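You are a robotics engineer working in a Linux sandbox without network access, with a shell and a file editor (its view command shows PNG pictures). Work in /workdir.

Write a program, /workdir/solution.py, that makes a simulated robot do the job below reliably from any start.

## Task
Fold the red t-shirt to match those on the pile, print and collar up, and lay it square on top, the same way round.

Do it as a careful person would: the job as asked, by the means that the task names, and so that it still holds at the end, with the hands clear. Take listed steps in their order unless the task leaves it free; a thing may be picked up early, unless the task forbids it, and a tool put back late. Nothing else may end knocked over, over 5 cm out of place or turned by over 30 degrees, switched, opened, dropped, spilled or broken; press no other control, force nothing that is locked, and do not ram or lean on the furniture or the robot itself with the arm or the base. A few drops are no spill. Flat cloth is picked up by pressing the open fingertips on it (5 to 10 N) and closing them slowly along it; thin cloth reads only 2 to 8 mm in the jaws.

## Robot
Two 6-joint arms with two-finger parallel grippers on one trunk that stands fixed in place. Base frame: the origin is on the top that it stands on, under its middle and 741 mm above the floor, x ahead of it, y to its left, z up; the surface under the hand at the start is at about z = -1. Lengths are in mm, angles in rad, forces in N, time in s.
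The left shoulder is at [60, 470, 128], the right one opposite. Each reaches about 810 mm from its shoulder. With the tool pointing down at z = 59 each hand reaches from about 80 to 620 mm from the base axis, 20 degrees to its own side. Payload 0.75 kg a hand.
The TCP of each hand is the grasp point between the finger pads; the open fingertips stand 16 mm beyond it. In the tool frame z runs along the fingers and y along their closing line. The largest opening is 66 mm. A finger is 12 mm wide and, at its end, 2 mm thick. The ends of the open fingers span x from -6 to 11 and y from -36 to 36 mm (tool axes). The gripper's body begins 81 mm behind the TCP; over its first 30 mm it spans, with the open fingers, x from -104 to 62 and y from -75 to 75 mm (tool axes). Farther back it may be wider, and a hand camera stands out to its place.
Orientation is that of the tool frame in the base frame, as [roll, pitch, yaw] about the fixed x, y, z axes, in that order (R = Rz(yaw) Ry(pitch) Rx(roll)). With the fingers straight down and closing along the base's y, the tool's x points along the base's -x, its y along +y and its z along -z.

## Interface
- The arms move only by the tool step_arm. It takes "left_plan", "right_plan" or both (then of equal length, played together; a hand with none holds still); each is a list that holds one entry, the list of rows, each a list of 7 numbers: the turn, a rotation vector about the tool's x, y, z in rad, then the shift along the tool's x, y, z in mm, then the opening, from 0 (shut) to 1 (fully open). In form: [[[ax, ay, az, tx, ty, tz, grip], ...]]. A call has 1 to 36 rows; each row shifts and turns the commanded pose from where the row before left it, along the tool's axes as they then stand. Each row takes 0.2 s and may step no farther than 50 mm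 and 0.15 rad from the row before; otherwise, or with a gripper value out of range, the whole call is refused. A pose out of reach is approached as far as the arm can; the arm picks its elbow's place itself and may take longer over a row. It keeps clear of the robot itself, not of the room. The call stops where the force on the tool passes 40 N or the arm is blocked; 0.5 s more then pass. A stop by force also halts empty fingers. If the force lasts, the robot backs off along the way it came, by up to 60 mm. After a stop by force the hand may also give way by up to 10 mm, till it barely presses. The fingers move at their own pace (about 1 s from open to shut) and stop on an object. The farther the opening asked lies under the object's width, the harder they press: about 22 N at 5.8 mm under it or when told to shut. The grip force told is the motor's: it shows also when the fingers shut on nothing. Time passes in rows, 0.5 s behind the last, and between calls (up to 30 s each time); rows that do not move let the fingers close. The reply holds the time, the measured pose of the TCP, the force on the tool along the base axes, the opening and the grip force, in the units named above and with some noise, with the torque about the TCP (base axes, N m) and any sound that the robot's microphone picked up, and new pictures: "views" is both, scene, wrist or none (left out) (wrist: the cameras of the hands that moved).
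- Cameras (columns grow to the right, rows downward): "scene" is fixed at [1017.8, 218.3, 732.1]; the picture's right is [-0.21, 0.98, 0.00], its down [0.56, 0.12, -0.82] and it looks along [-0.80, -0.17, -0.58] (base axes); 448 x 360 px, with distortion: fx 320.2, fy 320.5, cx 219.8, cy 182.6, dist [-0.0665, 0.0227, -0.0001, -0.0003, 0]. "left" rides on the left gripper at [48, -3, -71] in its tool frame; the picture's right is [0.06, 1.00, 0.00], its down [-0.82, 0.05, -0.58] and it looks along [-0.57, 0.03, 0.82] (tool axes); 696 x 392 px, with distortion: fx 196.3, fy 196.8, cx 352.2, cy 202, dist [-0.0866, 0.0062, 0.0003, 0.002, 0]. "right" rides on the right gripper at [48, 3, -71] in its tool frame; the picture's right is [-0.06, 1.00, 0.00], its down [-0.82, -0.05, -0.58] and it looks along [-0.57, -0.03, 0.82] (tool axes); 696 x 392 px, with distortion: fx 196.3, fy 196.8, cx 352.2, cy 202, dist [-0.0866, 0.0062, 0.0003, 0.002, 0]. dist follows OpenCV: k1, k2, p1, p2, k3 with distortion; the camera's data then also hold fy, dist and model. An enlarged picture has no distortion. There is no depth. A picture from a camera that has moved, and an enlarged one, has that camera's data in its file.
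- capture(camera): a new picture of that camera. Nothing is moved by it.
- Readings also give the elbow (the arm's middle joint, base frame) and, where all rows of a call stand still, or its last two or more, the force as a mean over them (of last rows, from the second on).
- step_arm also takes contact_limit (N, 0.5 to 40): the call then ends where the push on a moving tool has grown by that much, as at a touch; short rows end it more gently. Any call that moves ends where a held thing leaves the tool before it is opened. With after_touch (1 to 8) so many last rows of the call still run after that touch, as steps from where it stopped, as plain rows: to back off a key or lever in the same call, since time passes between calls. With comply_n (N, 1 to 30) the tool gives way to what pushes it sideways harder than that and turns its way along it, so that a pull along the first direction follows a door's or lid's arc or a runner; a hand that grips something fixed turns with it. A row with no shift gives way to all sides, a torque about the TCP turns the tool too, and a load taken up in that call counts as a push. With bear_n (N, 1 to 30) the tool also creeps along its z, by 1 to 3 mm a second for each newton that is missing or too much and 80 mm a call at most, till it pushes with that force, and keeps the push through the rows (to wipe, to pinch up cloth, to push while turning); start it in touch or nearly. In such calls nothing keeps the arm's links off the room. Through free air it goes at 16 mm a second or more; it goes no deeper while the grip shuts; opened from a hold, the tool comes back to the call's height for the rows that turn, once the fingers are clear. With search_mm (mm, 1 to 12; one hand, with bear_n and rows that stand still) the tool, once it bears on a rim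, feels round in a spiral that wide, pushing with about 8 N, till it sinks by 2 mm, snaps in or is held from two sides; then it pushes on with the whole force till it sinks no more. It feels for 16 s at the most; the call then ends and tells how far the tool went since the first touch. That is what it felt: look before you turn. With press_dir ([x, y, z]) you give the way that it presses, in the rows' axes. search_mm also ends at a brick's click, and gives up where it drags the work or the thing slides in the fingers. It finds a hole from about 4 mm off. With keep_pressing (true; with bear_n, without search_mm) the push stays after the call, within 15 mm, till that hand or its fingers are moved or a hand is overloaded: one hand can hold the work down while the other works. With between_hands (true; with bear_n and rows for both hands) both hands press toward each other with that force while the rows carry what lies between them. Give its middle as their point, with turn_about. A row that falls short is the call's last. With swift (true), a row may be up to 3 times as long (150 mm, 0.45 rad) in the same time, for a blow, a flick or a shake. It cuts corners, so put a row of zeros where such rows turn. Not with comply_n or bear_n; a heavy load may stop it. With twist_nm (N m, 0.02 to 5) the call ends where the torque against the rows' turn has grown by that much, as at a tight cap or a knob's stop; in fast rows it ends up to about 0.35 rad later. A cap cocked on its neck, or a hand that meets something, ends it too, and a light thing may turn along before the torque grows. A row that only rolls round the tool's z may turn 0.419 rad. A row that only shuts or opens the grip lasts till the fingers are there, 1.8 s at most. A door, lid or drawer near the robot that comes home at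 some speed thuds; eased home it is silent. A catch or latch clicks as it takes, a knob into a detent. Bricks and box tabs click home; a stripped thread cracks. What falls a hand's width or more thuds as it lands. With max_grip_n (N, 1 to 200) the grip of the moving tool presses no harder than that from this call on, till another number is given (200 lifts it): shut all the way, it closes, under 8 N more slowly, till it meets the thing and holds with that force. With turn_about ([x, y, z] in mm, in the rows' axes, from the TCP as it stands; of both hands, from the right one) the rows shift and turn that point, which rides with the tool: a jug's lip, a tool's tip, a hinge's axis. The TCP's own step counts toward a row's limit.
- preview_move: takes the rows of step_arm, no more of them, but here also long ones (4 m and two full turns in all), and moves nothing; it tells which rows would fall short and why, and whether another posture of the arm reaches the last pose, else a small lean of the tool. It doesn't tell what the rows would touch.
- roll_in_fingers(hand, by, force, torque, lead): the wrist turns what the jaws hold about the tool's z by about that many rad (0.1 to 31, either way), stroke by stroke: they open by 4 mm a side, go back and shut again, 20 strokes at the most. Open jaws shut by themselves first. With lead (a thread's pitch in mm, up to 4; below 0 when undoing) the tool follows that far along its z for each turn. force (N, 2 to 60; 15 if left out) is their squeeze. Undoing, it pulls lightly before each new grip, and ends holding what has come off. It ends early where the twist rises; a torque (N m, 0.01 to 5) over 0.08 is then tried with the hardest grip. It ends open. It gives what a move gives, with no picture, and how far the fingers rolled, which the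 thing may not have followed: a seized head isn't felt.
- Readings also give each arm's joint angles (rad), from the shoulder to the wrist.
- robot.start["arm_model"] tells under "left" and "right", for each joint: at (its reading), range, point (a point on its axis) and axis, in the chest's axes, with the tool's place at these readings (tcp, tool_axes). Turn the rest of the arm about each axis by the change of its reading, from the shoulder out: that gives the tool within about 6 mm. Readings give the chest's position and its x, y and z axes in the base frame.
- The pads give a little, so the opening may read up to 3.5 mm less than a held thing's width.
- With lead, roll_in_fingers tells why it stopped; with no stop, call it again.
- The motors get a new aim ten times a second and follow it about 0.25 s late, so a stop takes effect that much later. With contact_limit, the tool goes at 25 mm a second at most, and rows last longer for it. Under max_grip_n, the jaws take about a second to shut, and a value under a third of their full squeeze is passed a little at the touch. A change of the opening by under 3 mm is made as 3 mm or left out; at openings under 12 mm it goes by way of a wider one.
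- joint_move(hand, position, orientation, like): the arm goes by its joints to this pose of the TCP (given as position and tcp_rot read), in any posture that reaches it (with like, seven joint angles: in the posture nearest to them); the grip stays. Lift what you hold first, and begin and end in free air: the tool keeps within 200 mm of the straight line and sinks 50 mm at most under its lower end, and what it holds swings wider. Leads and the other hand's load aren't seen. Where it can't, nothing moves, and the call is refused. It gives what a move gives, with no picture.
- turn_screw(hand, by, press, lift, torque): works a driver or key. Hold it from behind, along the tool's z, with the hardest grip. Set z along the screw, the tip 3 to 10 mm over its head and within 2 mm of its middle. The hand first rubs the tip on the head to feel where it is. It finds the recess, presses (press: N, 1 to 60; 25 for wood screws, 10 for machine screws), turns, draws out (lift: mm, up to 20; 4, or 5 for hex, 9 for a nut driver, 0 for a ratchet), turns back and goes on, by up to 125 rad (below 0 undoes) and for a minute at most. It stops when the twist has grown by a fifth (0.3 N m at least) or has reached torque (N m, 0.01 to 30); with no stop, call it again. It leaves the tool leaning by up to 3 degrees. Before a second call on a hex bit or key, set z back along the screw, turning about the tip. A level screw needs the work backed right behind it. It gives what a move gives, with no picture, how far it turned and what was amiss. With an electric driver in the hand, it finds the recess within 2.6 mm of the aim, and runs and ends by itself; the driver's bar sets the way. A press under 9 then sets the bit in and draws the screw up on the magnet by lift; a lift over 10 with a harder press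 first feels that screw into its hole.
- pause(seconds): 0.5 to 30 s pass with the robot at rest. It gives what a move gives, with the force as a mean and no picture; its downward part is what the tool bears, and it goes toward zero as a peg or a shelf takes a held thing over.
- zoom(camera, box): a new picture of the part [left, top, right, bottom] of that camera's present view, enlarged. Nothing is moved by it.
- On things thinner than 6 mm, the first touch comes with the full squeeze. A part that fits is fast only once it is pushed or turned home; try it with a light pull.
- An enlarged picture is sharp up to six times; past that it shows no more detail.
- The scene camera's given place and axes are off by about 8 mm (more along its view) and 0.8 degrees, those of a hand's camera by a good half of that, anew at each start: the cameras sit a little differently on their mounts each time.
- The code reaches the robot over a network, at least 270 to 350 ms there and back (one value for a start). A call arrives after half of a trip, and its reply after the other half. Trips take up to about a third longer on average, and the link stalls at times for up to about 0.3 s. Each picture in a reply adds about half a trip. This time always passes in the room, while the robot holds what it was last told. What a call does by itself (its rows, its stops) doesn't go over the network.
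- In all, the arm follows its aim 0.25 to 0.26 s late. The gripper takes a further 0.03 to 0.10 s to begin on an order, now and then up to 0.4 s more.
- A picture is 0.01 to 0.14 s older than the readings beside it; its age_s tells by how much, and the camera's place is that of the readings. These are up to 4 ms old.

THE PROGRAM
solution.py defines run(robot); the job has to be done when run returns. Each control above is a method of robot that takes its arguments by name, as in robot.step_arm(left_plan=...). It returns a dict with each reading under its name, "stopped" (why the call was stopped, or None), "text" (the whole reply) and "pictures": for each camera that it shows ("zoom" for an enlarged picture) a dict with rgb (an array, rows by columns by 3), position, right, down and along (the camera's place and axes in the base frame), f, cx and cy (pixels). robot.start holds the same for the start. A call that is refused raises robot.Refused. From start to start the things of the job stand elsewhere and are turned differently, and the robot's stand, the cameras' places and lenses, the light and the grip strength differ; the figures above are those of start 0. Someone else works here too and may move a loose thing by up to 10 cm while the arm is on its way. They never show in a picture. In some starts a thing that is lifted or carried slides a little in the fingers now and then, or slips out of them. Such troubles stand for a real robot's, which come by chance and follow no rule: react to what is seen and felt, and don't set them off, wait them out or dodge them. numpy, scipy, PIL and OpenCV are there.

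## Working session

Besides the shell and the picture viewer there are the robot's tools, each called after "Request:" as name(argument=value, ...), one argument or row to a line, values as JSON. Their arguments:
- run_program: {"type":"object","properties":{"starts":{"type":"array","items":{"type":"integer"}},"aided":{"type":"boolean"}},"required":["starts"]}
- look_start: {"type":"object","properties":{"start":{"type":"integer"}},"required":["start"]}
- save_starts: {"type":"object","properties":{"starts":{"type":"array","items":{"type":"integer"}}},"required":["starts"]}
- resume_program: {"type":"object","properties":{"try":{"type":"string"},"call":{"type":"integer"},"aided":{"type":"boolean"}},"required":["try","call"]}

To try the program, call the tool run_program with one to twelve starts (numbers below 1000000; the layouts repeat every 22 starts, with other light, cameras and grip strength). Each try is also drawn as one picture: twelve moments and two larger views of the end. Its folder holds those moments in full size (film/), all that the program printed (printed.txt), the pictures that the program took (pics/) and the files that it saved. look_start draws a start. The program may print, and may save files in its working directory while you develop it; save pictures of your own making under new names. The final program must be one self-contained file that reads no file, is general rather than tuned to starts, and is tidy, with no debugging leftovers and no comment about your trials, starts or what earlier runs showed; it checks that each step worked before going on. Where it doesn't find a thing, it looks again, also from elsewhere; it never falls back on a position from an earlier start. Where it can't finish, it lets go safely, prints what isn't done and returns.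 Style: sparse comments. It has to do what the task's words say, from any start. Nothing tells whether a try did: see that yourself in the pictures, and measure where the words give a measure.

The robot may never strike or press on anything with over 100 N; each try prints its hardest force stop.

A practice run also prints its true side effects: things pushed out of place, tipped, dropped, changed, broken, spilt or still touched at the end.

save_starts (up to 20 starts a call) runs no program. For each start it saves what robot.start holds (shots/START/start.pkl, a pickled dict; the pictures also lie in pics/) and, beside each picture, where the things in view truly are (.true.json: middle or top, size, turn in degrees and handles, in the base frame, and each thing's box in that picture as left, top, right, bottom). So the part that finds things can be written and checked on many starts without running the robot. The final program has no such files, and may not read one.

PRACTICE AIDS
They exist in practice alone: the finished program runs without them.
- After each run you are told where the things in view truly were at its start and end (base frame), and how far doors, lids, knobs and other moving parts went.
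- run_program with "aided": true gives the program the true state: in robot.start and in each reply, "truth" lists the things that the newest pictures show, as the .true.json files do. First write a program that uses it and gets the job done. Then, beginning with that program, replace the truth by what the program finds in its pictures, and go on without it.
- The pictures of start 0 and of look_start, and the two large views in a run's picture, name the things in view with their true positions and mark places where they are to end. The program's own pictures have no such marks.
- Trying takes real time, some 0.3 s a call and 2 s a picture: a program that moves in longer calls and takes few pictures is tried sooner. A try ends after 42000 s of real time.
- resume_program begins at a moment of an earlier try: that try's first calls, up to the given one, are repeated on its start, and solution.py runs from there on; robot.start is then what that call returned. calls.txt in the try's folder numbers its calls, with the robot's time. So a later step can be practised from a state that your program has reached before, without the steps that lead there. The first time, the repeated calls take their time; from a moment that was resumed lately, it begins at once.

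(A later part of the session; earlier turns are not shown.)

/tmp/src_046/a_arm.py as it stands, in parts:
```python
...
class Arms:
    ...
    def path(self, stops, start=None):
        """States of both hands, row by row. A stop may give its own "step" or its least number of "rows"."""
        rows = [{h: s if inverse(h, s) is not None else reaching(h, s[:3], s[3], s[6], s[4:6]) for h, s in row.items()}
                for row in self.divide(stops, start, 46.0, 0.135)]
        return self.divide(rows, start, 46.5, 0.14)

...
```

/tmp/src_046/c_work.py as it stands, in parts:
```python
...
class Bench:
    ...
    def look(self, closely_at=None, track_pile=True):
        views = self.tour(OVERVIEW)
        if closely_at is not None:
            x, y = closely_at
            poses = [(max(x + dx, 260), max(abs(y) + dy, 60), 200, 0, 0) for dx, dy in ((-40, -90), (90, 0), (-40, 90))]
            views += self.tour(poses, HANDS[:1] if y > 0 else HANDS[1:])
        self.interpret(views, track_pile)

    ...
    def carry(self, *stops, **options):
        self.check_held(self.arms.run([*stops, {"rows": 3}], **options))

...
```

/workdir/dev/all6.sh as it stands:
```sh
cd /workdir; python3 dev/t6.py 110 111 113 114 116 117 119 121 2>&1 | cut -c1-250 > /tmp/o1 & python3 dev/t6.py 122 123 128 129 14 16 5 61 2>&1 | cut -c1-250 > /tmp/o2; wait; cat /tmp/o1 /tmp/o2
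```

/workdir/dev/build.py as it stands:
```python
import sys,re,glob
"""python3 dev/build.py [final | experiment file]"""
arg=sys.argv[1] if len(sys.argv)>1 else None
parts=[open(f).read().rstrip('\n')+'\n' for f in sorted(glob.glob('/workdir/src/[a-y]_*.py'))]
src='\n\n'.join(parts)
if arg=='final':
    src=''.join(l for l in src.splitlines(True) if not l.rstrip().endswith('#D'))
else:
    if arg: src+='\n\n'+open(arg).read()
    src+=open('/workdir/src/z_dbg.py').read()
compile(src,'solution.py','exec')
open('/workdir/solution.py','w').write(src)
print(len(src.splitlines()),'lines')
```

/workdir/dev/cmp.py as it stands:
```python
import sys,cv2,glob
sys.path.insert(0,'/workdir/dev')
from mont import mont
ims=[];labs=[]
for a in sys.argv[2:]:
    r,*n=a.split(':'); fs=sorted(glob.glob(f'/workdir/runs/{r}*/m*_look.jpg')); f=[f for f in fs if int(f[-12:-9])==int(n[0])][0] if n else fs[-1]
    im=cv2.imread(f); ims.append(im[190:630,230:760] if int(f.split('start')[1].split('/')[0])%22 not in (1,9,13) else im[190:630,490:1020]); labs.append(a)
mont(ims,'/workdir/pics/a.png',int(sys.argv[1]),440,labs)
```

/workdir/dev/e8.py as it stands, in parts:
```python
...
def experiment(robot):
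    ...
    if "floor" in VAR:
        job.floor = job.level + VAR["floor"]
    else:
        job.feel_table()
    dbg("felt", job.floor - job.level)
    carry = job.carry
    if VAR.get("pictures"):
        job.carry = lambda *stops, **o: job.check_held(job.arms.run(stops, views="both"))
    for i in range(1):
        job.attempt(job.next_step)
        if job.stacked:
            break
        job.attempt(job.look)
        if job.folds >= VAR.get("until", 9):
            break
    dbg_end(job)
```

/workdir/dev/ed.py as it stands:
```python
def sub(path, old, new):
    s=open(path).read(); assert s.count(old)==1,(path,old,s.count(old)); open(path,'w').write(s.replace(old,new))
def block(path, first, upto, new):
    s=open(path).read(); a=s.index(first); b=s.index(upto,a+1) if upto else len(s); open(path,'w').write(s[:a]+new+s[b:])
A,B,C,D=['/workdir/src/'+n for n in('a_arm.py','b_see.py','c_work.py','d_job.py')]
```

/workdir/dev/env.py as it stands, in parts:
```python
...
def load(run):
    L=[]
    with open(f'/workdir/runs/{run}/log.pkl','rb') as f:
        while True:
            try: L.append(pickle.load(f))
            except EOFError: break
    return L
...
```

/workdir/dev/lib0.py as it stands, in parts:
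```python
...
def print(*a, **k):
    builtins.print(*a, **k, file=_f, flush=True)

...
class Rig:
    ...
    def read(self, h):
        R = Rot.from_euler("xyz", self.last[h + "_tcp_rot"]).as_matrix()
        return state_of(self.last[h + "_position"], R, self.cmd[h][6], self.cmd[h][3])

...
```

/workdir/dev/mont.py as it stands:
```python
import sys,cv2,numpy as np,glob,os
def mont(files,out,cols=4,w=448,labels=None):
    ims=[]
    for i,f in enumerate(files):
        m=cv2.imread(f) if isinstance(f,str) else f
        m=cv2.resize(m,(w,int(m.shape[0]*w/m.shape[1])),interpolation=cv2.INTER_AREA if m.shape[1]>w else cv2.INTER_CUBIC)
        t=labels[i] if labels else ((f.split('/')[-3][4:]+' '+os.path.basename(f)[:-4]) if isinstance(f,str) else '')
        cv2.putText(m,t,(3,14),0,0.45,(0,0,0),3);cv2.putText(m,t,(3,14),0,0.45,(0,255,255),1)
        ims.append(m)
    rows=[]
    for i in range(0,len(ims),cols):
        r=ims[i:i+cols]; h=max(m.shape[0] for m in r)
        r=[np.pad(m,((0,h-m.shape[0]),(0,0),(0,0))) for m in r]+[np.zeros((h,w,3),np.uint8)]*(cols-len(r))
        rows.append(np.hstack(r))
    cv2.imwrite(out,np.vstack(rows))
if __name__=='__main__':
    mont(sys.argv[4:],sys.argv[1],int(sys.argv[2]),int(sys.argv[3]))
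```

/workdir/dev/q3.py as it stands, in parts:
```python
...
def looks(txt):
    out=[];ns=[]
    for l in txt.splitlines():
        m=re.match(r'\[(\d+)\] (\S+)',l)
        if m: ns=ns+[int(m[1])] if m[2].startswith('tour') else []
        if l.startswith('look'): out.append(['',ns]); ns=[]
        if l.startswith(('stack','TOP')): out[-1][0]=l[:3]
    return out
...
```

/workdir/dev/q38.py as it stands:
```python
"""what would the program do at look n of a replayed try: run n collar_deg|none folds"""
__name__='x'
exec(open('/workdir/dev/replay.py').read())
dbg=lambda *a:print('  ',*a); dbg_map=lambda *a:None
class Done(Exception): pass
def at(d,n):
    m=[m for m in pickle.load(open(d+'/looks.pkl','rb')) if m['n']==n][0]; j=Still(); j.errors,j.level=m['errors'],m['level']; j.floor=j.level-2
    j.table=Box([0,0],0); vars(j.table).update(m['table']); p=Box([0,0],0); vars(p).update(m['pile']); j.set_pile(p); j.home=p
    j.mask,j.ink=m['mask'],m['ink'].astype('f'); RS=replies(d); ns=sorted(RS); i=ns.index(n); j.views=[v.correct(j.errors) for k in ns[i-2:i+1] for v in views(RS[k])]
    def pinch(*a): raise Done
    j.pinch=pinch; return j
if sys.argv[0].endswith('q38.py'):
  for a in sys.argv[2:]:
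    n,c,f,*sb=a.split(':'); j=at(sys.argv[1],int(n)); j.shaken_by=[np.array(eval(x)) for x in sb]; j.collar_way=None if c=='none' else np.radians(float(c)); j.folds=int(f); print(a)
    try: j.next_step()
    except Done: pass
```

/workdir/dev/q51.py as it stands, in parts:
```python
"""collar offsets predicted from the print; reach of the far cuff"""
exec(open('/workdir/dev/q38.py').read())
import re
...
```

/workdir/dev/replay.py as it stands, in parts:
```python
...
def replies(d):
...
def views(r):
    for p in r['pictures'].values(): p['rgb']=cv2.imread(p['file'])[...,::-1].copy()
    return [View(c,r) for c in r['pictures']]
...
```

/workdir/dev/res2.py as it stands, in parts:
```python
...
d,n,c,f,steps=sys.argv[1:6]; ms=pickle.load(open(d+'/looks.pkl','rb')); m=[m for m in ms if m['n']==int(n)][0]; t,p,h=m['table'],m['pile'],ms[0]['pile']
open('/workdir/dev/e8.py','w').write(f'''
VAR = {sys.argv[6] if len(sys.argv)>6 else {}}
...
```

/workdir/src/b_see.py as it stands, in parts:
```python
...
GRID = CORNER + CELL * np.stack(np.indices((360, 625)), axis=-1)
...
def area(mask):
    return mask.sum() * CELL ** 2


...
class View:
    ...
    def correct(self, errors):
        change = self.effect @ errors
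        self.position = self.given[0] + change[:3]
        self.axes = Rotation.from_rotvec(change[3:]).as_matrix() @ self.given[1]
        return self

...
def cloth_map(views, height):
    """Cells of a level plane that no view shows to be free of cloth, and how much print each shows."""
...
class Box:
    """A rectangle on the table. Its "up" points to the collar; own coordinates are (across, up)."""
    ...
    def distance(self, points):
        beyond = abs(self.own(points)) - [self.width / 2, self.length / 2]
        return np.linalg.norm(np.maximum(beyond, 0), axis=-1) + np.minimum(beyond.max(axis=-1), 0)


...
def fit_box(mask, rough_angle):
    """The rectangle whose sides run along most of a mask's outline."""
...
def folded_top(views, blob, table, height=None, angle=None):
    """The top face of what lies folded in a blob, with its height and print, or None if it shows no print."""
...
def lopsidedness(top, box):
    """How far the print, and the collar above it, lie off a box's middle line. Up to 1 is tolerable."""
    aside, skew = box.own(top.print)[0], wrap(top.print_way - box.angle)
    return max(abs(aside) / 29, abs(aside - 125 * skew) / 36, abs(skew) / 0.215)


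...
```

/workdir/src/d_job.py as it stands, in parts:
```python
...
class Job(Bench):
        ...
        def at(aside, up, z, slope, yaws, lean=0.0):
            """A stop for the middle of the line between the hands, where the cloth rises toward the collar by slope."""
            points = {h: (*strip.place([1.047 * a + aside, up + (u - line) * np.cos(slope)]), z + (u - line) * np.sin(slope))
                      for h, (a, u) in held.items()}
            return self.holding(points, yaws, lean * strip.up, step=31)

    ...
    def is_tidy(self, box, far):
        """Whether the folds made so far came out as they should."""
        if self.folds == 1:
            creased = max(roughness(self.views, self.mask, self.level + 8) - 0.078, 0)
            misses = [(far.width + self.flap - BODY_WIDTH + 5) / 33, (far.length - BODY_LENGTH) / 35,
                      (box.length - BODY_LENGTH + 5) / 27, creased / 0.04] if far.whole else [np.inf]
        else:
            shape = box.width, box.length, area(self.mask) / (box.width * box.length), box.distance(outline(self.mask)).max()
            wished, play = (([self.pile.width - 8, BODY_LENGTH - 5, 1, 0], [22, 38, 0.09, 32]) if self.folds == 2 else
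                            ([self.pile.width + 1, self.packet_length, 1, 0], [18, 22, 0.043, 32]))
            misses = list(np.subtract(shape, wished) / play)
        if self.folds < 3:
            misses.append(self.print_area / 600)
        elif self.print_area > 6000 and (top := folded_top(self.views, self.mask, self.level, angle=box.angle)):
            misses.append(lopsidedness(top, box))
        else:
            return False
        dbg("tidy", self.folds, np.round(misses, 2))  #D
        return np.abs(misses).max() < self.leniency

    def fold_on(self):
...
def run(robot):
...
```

View /workdir/pics/a.png

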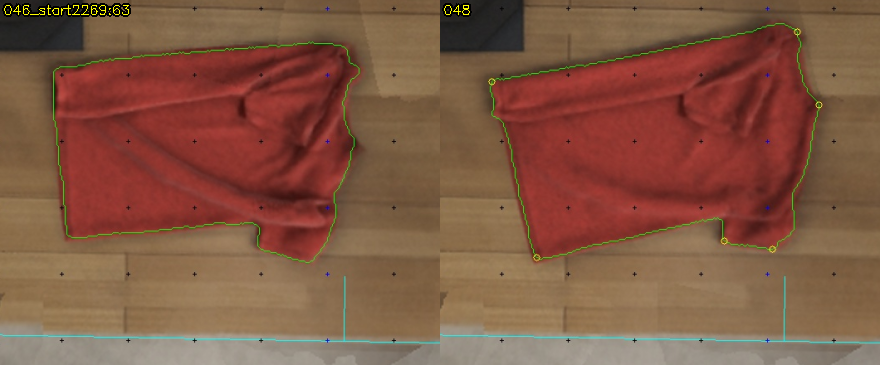

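```bash
cd /workdir && python3 dev/res2.py runs/046_start2269 50 168 0 1 "dict(floor=-2, lay='((drop + pull, drop + 35, 30), (drop + pull, drop + 12, 8), (drop + pull - 28, drop - 20, 22), (drop + pull - 56, drop - 52, 22), (body + pull, body, 22), (body + pull - 60, body - 48, 35), (85, 80, 35), (0, 16, 25))')" && python3 - <<'EOF'
s=open('/workdir/dev/e8.py').read()
s=s.replace('''    for i in range(1):''','''    def stepwise(*stops, **o):
        if len(stops) < 8:
            return carry(*stops, **o)
        for i, stop in enumerate(stops[:6]):
            job.arms.run([stop], views="scene")
        carry(*stops[6:])
    job.carry = stepwise
    for i in range(1):''')
open('/workdir/dev/e8.py','w').write(s)
EOF
python3 dev/build.py dev/e8.py
```

```text
1923 lines
```

Request:
resume_program(
  try="046_start2269",
  call=35,
)

```text
start 2269: the program ran to its end; ended at 207 s after 20 calls; force stops 0; side effects: none; picture: runs/049_start2269/film.png
truly, at the start (base frame, mm): red t-shirt middle [319.0, -258.0, 29.0], its own corners (two of the hem, then the upper outer ends) [[399.0, -271.0, 0.0], [328.0, -229.0, 3.0], [323.0, -172.0, 0.0], [383.0, -342.0, 0.0]], the middle of its top edge [219.0, -244.0, 8.0], 18% lying open; folded red t-shirt middle [402.0, 345.0, 30.0], turned 113.0 degrees; folded red t-shirt middle [394.0, 337.0, 9.0], turned 111.0 degrees
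truly, at the end (base frame, mm): red t-shirt middle [290.0, -148.0, 5.0], its own corners (two of the hem, then the upper outer ends) [[461.0, -370.0, 0.0], [268.0, -403.0, 15.0], [282.0, -32.0, 9.0], [463.0, -13.0, 5.0]], the middle of its top edge [227.0, 52.0, 1.0], 70% lying open; folded red t-shirt middle [402.0, 345.0, 30.0], turned 113.0 degrees; folded red t-shirt middle [394.0, 337.0, 9.0], turned 111.0 degrees
turn 206.3
real 341 s
```

```bash
cd /workdir; python3 - <<'EOF'
import sys,cv2,glob
sys.path.insert(0,'dev')
from mont import mont
fs=sorted(glob.glob('runs/049*/pics/*_scene.png'))[-8:-1]
ims=[cv2.imread(f)[40:300,60:320] for f in fs]+[cv2.imread(sorted(glob.glob('runs/049*/m*look.jpg'))[-1])[150:680,230:760]]
mont(ims,'pics/a.png',4,460,[f[-13:] for f in fs]+['top'])
EOF
```

```text
(no output)
```

View /workdir/pics/a.png

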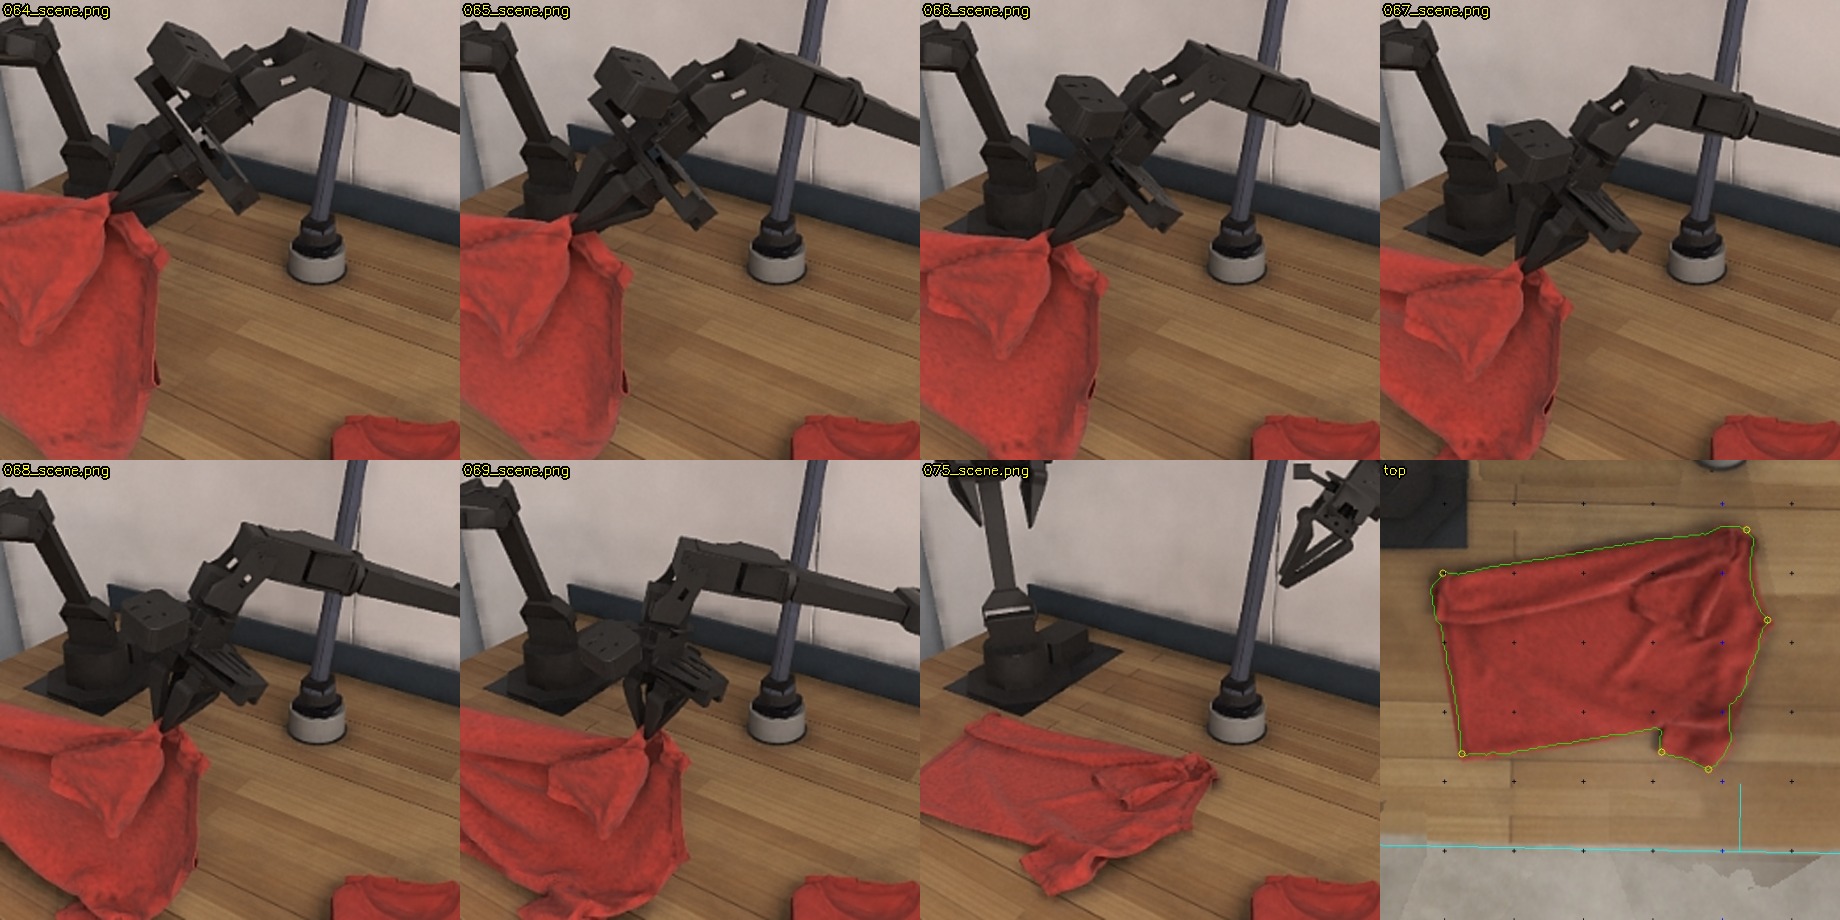

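```bash
cd /workdir && python3 - <<'EOF'
import sys,cv2,glob
sys.path.insert(0,'dev')
from mont import mont
fs=sorted(glob.glob('runs/049*/pics/*_scene.png'))[-8:-2]
ims=[cv2.imread(f)[210:360,0:200] for f in fs]
mont(ims,'pics/a.png',3,500,[f[-13:] for f in fs])
EOF
grep stepwise runs/049*/verbose.txt | cut -c1-170
```

```text
[8] carry<stepwise t=176.5 real=148 rows=21 | l [350  32 394] e[-1  2  1] F[-1  2  0] w2.5 | r [ 432 -352  394] e[ 3  6 -6] F[5 2 2] w3.1
[9] stepwise<handle t=179.1 real=176 rows=8 | l [561  77 394] e[-2  3 -6] F[-7  5 -7] w2.5 | r [ 643 -307  394] e[-4  6 -9] F[-9 -1 -7] w3.1
[10] stepwise<handle t=180.8 real=193 rows=3 | l [561  77 371] e[-2  2 -4] F[-8  6 -7] w2.5 | r [ 643 -307  371] e[-2  7 -5] F[-8 -2 -5] w3.1
[11] stepwise<handle t=182.2 real=207 rows=2 | l [534  71 339] e[-1  2 -2] F[-4  4 -4] w2.3 | r [ 616 -313  339] e[  4   6 -15] F[12  4  5] w3.1
[12] stepwise<handle t=183.8 real=222 rows=2 | l [507  65 307] e[  4  -1 -16] F[ 9 -8  4] w2.3 | r [ 588 -319  307] e[ 1  3 -4] F[3 1 3] w3.1
[13] stepwise<handle t=185.3 real=236 rows=2 | l [478  59 274] e[-1  1 -3] F[-6  5 -5] w2.3 | r [ 560 -325  274] e[-2  3 -2] F[-8 -1 -5] w3.1
[14] stepwise<handle t=187.0 real=252 rows=3 | l [420  46 226] e[-1 -1  1] F[-3  2  0] w2.3 | r [ 501 -338  226] e[  2   2 -11] F[9 2 2] w3.1
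[15] carry<stepwise t=191.1 real=297 rows=15 | l [154 -10  14] e[ 3 -2  3] F[ 0 -2  3] w2.3 | r [ 236 -394   14] e[-3 -2  2] F[3 2 1] w3.1
```

View /workdir/pics/a.png

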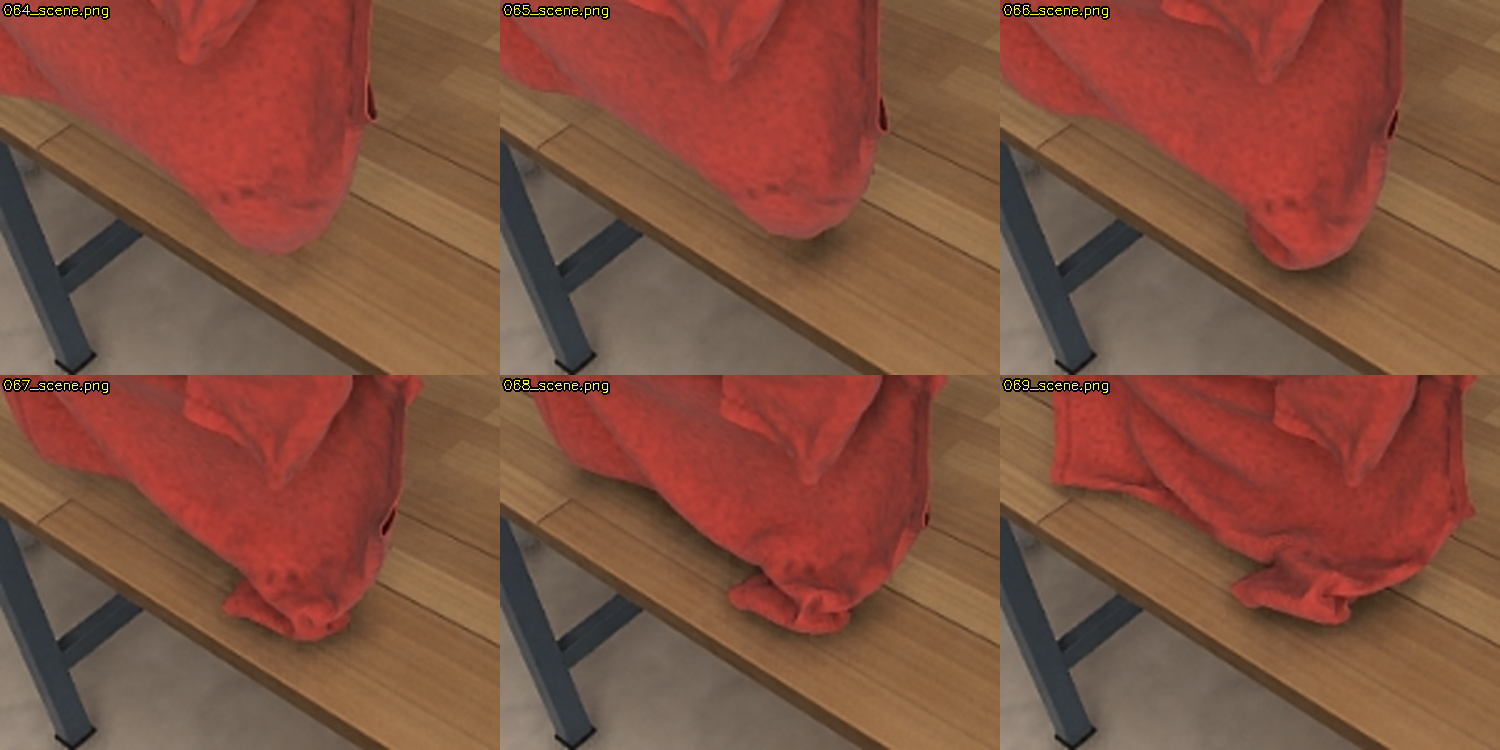

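```bash
cd /workdir && python3 dev/res2.py runs/046_start2269 50 168 0 1 "dict(floor=-2, lay='((drop + pull, drop + 35, 30), (drop + pull, drop + 5, 10), (drop - 25, drop - 12, 22), (body - 10, body, 22), (85, 80, 35), (0, 16, 25))')" && python3 dev/build.py dev/e8.py
```

```text
1916 lines
```

Request:
resume_program(
  try="046_start2269",
  call=35,
)

```text
start 2269: the program ran to its end; ended at 200 s after 14 calls; force stops 0; side effects: none; picture: runs/050_start2269/film.png
truly, at the start (base frame, mm): red t-shirt middle [319.0, -258.0, 29.0], its own corners (two of the hem, then the upper outer ends) [[399.0, -271.0, 0.0], [328.0, -229.0, 3.0], [323.0, -172.0, 0.0], [383.0, -342.0, 0.0]], the middle of its top edge [219.0, -244.0, 8.0], 18% lying open; folded red t-shirt middle [402.0, 345.0, 30.0], turned 113.0 degrees; folded red t-shirt middle [394.0, 337.0, 9.0], turned 111.0 degrees
truly, at the end (base frame, mm): red t-shirt middle [289.0, -146.0, 5.0], its own corners (two of the hem, then the upper outer ends) [[460.0, -367.0, 0.0], [270.0, -404.0, 13.0], [292.0, -33.0, 10.0], [465.0, -8.0, 7.0]], the middle of its top edge [217.0, 51.0, 1.0], 70% lying open; folded red t-shirt middle [402.0, 345.0, 30.0], turned 113.0 degrees; folded red t-shirt middle [394.0, 337.0, 9.0], turned 111.0 degrees
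turn 199.6
real 215 s
```

```bash
cd /workdir && python3 dev/res2.py runs/046_start2269 50 168 0 1 "dict(floor=-2, lay='((drop + pull, drop + 35, 30), (drop + pull, drop + 22, 4), (body + pull - 45, body, 46), (85, 80, 40), (0, 16, 25))')" && python3 dev/build.py dev/e8.py
```

```text
1916 lines
```

Request:
resume_program(
  try="046_start2269",
  call=35,
)

```text
start 2269: the program ran to its end; ended at 203 s after 14 calls; force stops 0; side effects: none; picture: runs/051_start2269/film.png
truly, at the start (base frame, mm): red t-shirt middle [319.0, -258.0, 29.0], its own corners (two of the hem, then the upper outer ends) [[399.0, -271.0, 0.0], [328.0, -229.0, 3.0], [323.0, -172.0, 0.0], [383.0, -342.0, 0.0]], the middle of its top edge [219.0, -244.0, 8.0], 18% lying open; folded red t-shirt middle [402.0, 345.0, 30.0], turned 113.0 degrees; folded red t-shirt middle [394.0, 337.0, 9.0], turned 111.0 degrees
truly, at the end (base frame, mm): red t-shirt middle [292.0, -151.0, 5.0], its own corners (two of the hem, then the upper outer ends) [[463.0, -378.0, 1.0], [275.0, -406.0, 15.0], [292.0, -32.0, 10.0], [475.0, -5.0, 0.0]], the middle of its top edge [229.0, 50.0, 1.0], 70% lying open; folded red t-shirt middle [402.0, 345.0, 30.0], turned 113.0 degrees; folded red t-shirt middle [394.0, 337.0, 9.0], turned 111.0 degrees
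turn 202.6
real 227 s
```

```bash
cd /workdir; python3 dev/cmp.py 4 049 048 050 051; grep -h "carry<\|turn_over" runs/05[01]*/verbose.txt | cut -c1-100
```

```text
turn_over -59 [ 240.  -412.5] 102.0 49 55 432 435
[8] carry<handle t=176.4 real=115 rows=21 | l [350  32 394] e[-1  3  0] F[-1  3 -2] w2.3 | r [ 432 -
[9] carry<handle t=184.5 real=178 rows=36 | l [154 -10  14] e[ 3 -2  3] F[ 0 -1  2] w2.2 | r [ 236 -
turn_over -59 [ 240.  -412.5] 102.0 49 55 430 435
[8] carry<handle t=179.8 real=142 rows=21 | l [350  30 394] e[-2  3  3] F[1 0 2] w2.9 | r [ 432 -352
[9] carry<handle t=187.5 real=196 rows=34 | l [155 -11  14] e[ 2 -2  3] F[ 0 -1  2] w2.7 | r [ 236 -
```

View /workdir/pics/a.png

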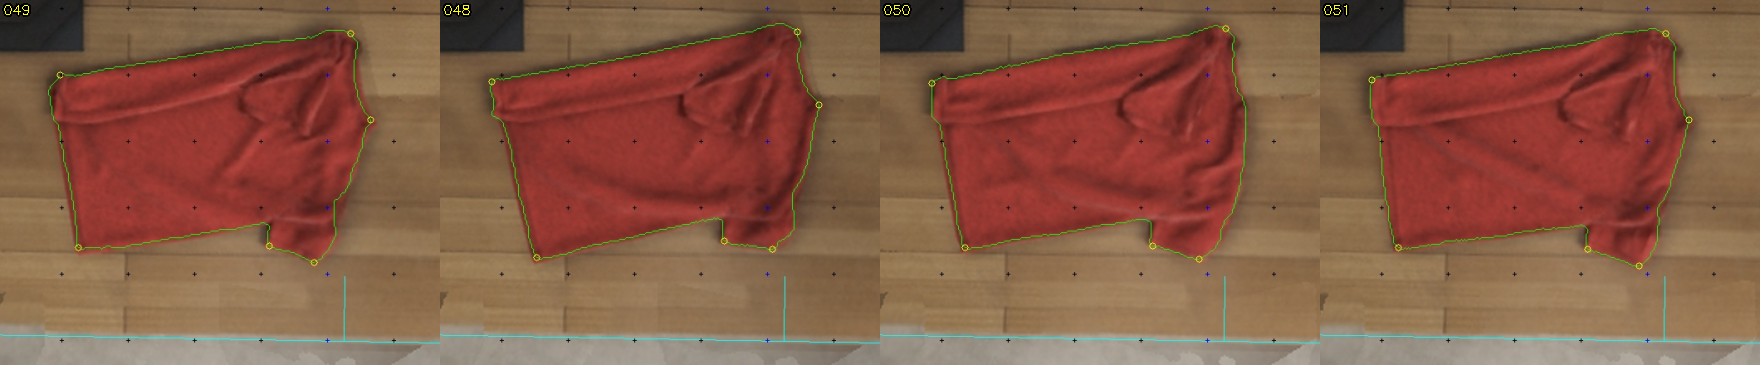

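```bash
cd /workdir && sed -i '/if VAR.get("lay"): return/d' src/d_job.py && cat > dev/q52.py <<'EOF'
exec(open('/workdir/dev/q38.py').read())
out=[]; dbg=lambda *a: out.append(a)
for d in sys.argv[1:]:
    ms=pickle.load(open(d+'/looks.pkl','rb')); s=d[-4:]+' '; side=np.sign(ms[0]['pile']['centre'][1]); last=None
    for m in ms[1:]:
        a=area(m['mask']); ink=area((m['ink']>.4)&m['mask'])
        if 38000<a<66000 and ink>5000 and (last is None or m['n']>last+20):
            last=m['n']; j=at(d,m['n']); j.folds=3; b=fit_box(j.mask,-side*1.4); out[:]=[[0]]; j.is_tidy(b,None)
            s+=f"P{m['n']} {b.width:.0f}x{b.length:.0f} {out[-1][-1]} "
    m=ms[-1]; RS=replies(d); ns=sorted(RS); i=ns.index(m['n']); V=[v.correct(m['errors']) for k in ns[i-2:i+4] for v in views(RS[k])]
    p=Box(m['pile']['centre'],m['pile']['angle']); t=folded_top(V,cloth_map(V,m['level']+6)[0]&(p.distance(GRID)<200),m['level'],angle=p.angle)
    print(s,'| top',round(lopsidedness(t,t),2),flush=True)
EOF
(python3 dev/q52.py runs/046_* runs/040_start224* > /tmp/o1 2>&1 &  python3 dev/q52.py runs/040_start225* runs/045_* > /tmp/o2 2>&1; wait); cat /tmp/o1 /tmp/o2
```

```text
2266 P86 196x237 [-0.6  -0.11 -0.25  0.47  0.57]  | top 0.08
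2267 P141 215x237 [ 0.44 -0.29 -0.4   0.29  0.71]  | top 0.86
2268 P86 209x254 [-0.24  0.42 -0.19  0.35  0.57]  | top 0.25
2269 P87 278x237 [ 3.9  -0.36 -1.88  1.02  2.49] P202 202x244 [-0.31 -0.06 -0.3   0.4   0.73]  | top 0.41
2270 P121 206x245 [-0.22  0.08 -0.55  0.3   0.88]  | top 0.78
2271 P95 198x239 [-0.52 -0.09 -0.02  0.47  0.2 ]  | top 0.2
2272 P86 223x247 [ 0.87  0.2  -0.51  0.54  0.78]  | top 0.79
2273 P120 194x239 [-0.66 -0.   -0.94  0.23  1.35]  | top 1.49
2274 P213 215x236 [ 0.08 -0.4  -0.41  0.47  0.88]  | top 0.59
2276 P87 284x241 [ 4.06 -0.26 -1.56  1.07  1.95] P155 205x253 [-0.29  0.27 -0.54  0.33  0.73]  | top 0.35
2279 P107 204x237 [-0.14 -0.19 -0.27  0.24  0.41]  | top 0.5
2244 P87 210x254 [ 0.11  0.47 -0.19  0.43  0.49]  | top 0.09
2245 P94 197x242 [-0.6  -0.04 -0.6   0.45  0.73]  | top 0.34
2246 P86 218x251 [ 0.34 -0.22 -0.13  0.53  0.41] P110 260x227 [ 2.71 -1.31 -1.78  0.33  1.87]  | top 0.18
2247 P86 206x239 [-0.03 -0.12 -0.5   0.47  0.73]  | top 0.25
2248 P103 207x245 [ 0.1   0.27 -0.18  0.47  0.82]  | top 0.7
2249 P117 197x241 [-0.53 -0.05 -0.74  0.33  0.61]  | top 0.29
2250 P96 221x226 [ 0.75 -0.81 -0.69  0.43  0.17]  | top 0.36
2251 P97 201x244 [-0.3   0.07 -0.36  0.39  0.16]  | top 0.32
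2252 P86 218x261 [0.24 0.75 0.05 0.3  0.16]  | top 0.24
2253 P99 204x247 [-0.21  0.21 -0.35  0.48  0.24]  | top 0.33
2254 P86 208x243 [-0.07 -0.01 -0.73  0.52  0.65]  | top 0.24
2255 P86 217x240 [ 0.19 -0.24 -0.43  0.24  0.62]  | top 0.84
2256 P108 212x233 [ 0.39 -0.17  0.06  0.61  0.59]  | top 0.51
2257 P106 210x242 [ 0.38 -0.04 -0.46  0.18  0.24]  | top 0.39
2258 P98 211x207 [ 0.12 -1.45 -0.15  0.83  1.06] P186 209x223 [ 0.03 -0.84 -0.25  0.74  0.67]  | top 0.69
2259 P106 244x242 [ 1.62 -0.08 -1.11  0.37  2.36] P242 209x218 [-0.38 -1.16 -0.28  0.5   0.57]  | top 0.24
2260 P86 201x243 [-0.3   0.15 -0.09  0.23  0.32]  | top 0.2
2261 P85 207x227 [ 0.07 -0.6   0.05  0.71  0.77] P177 204x237 [-0.13 -0.21 -0.73  0.39  1.38]  | top 0.89
2262 P86 211x237 [ 0.19 -0.34 -0.25  0.57  0.53]  | top 0.39
2263 P96 211x240 [ 0.32 -0.13 -0.16  0.38  0.32]  | top 0.39
2264 P87 200x230 [-0.22 -0.52 -0.09  0.59  0.65]  | top 0.24
2265 P86 214x258 [ 0.29  0.63 -0.5   0.53  0.49]  | top 0.73
2275 P99 217x239 [ 0.36 -0.2  -0.16  0.32  0.16]  | top 0.25
```

```bash
cd /workdir && python3 - <<'EOF'
exec(open('dev/ed.py').read())
sub(D,"return np.abs(misses).max() < self.leniency\n","return np.abs(misses).max() < (self.leniency if self.folds < 3 else np.sqrt(self.leniency))\n")
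EOF
cat runs/046_start2279/verbose.txt; ls runs/046_start2279/pics/*scene.png | sed 's/.*\///' | tr '\n' ' '; python3 - <<'EOF'
import sys,cv2,glob
sys.path.insert(0,'/workdir/dev')
from mont import mont
fs=sorted(glob.glob('/workdir/runs/046_start2279/m*_look.jpg'))
mont([cv2.imread(f)[90:600,250:1000] for f in fs],'/workdir/pics/a.png',5,380,[f[-12:-9] for f in fs])
EOF
```

```text
look 14 area 28137.5 pile [ 209. -198.] -35 207 224
look 27 area 27981.25 pile [ 323. -240.] -8 206 224
look 47 area 119825.0 pile [ 323. -241.] -8 206 225
look 60 area 132006.25 pile [ 323. -241.] -8 206 223
look 72 area 124556.25 pile [ 323. -241.] -8 206 223
look 84 area 128406.25 pile [ 323. -241.] -8 206 225
look 94 area 83212.5 pile [ 322. -240.] -8 206 223
look 107 area 47825.0 pile [ 323. -241.] -8 206 224
look 125 area 0.0 pile [ 323. -241.] -8 206 224
TOP [-1. -8.] 213 223 5 70 [-15.  32.] [10.  4.  6.  4.]
look 134 area 0.0 pile [ 219. -230.] -8 206 224
look 140 area 0.0 pile [ 197. -200.] -20 214 226
000_scene.png 014_scene.png 020_scene.png 027_scene.png 031_scene.png 047_scene.png 060_scene.png 072_scene.png 084_scene.png 094_scene.png 101_scene.png 107_scene.png 125_scene.png 128_scene.png 129_scene.png 134_scene.png 137_scene.png 140_scene.png 
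```

View /workdir/pics/a.png

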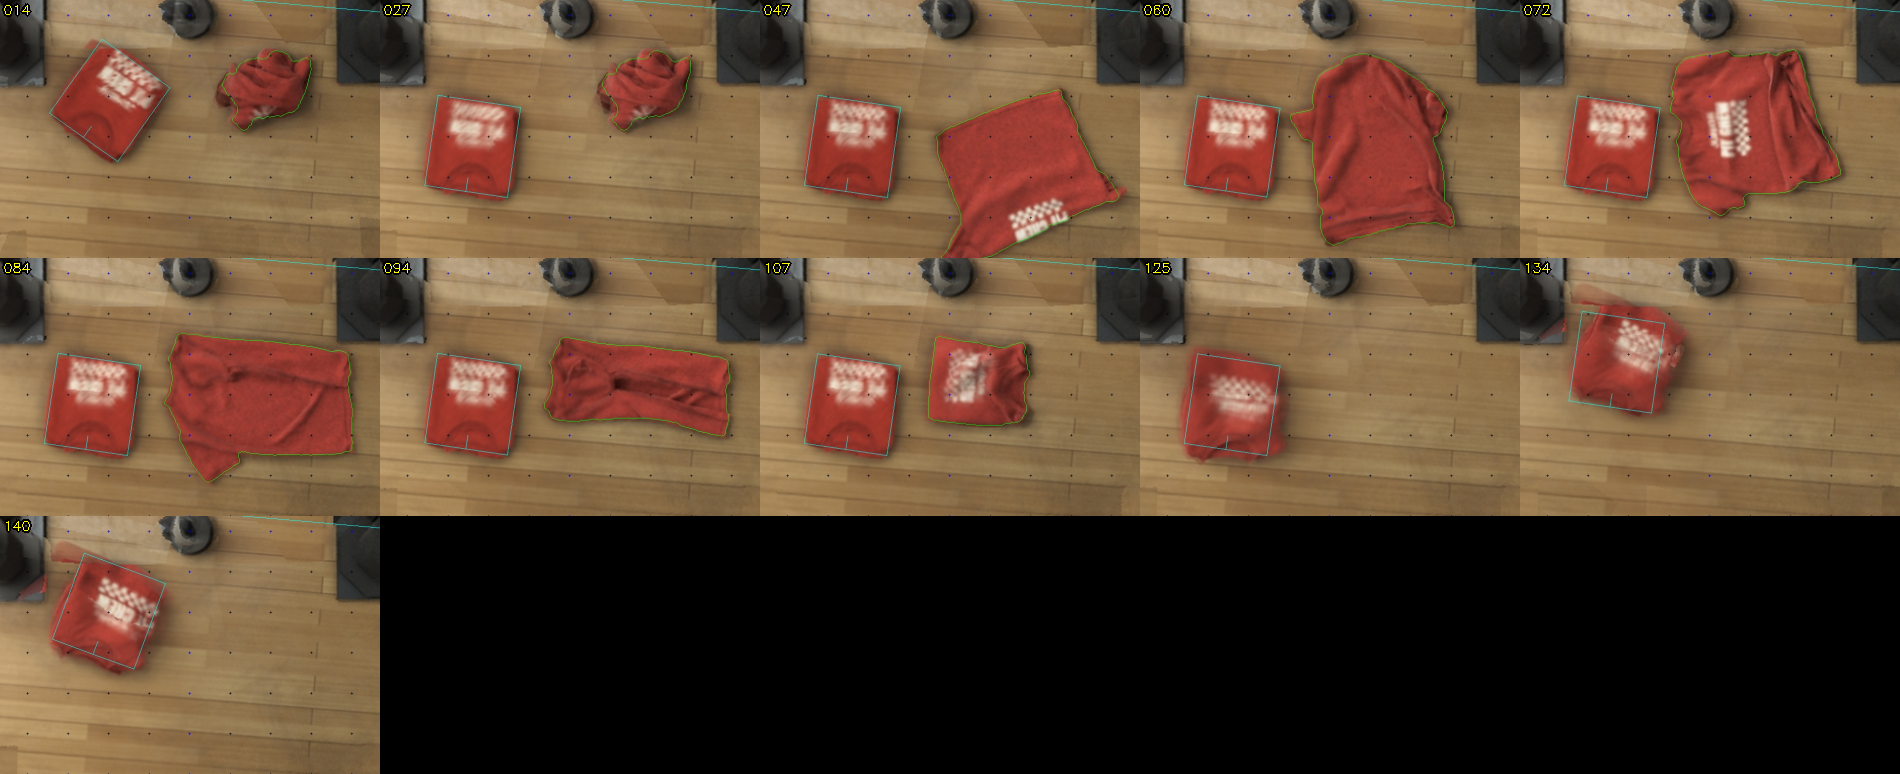

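```bash
cd /workdir && timeout 560 sh dev/all6.sh | grep -c '#####'; grep -ho '[A-Za-z]*-FAILS\|Traceback' /tmp/o1 /tmp/o2; python3 dev/build.py final && awk 'length>128' solution.py | wc -l; grep -c 'dbg\|VAR' solution.py; rm -rf /tmp/src_052; cp -r src /tmp/src_052; cp solution.py /tmp/final_052.py; diff /tmp/final_046.py solution.py
```

```text
16
SHAKE-FAILS
OFF-FAILS
1696 lines
0
0
625c625
<     ink = (cloth_map(views, height)[1] > 0.4) & near
---
>     ink = cloth_map(views, height)[1] * near
627c627
<     if area(ink) < 3000 or not faces:
---
>     if area(ink > 0.4) < 3000 or not faces:
629c629
<     middle = GRID[ink].mean(axis=0)
---
>     middle = GRID[ink > 0.4].mean(axis=0)
631c631
<     box.height, box.mask, box.print = height, faces[0], middle
---
>     box.height, box.mask, box.print, box.print_way = height, faces[0], middle, print_frame(ink, near, box.angle).angle
634a635,640
> def lopsidedness(top, box):
>     """How far the print, and the collar above it, lie off a box's middle line. Up to 1 is tolerable."""
>     aside, skew = box.own(top.print)[0], wrap(top.print_way - box.angle)
>     return max(abs(aside) / 29, abs(aside - 125 * skew) / 36, abs(skew) / 0.215)
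> 
> 
1578a1585,1586
>         elif lopsidedness(top, top) > 1.3:
>             self.flaw = "the collar does not lie in the middle"
1607c1615
<             misses.append(box.own(top.print)[0] / 29)
---
>             misses.append(lopsidedness(top, box))
1610c1618
<         return np.abs(misses).max() < self.leniency
---
>         return np.abs(misses).max() < (self.leniency if self.folds < 3 else np.sqrt(self.leniency))
```

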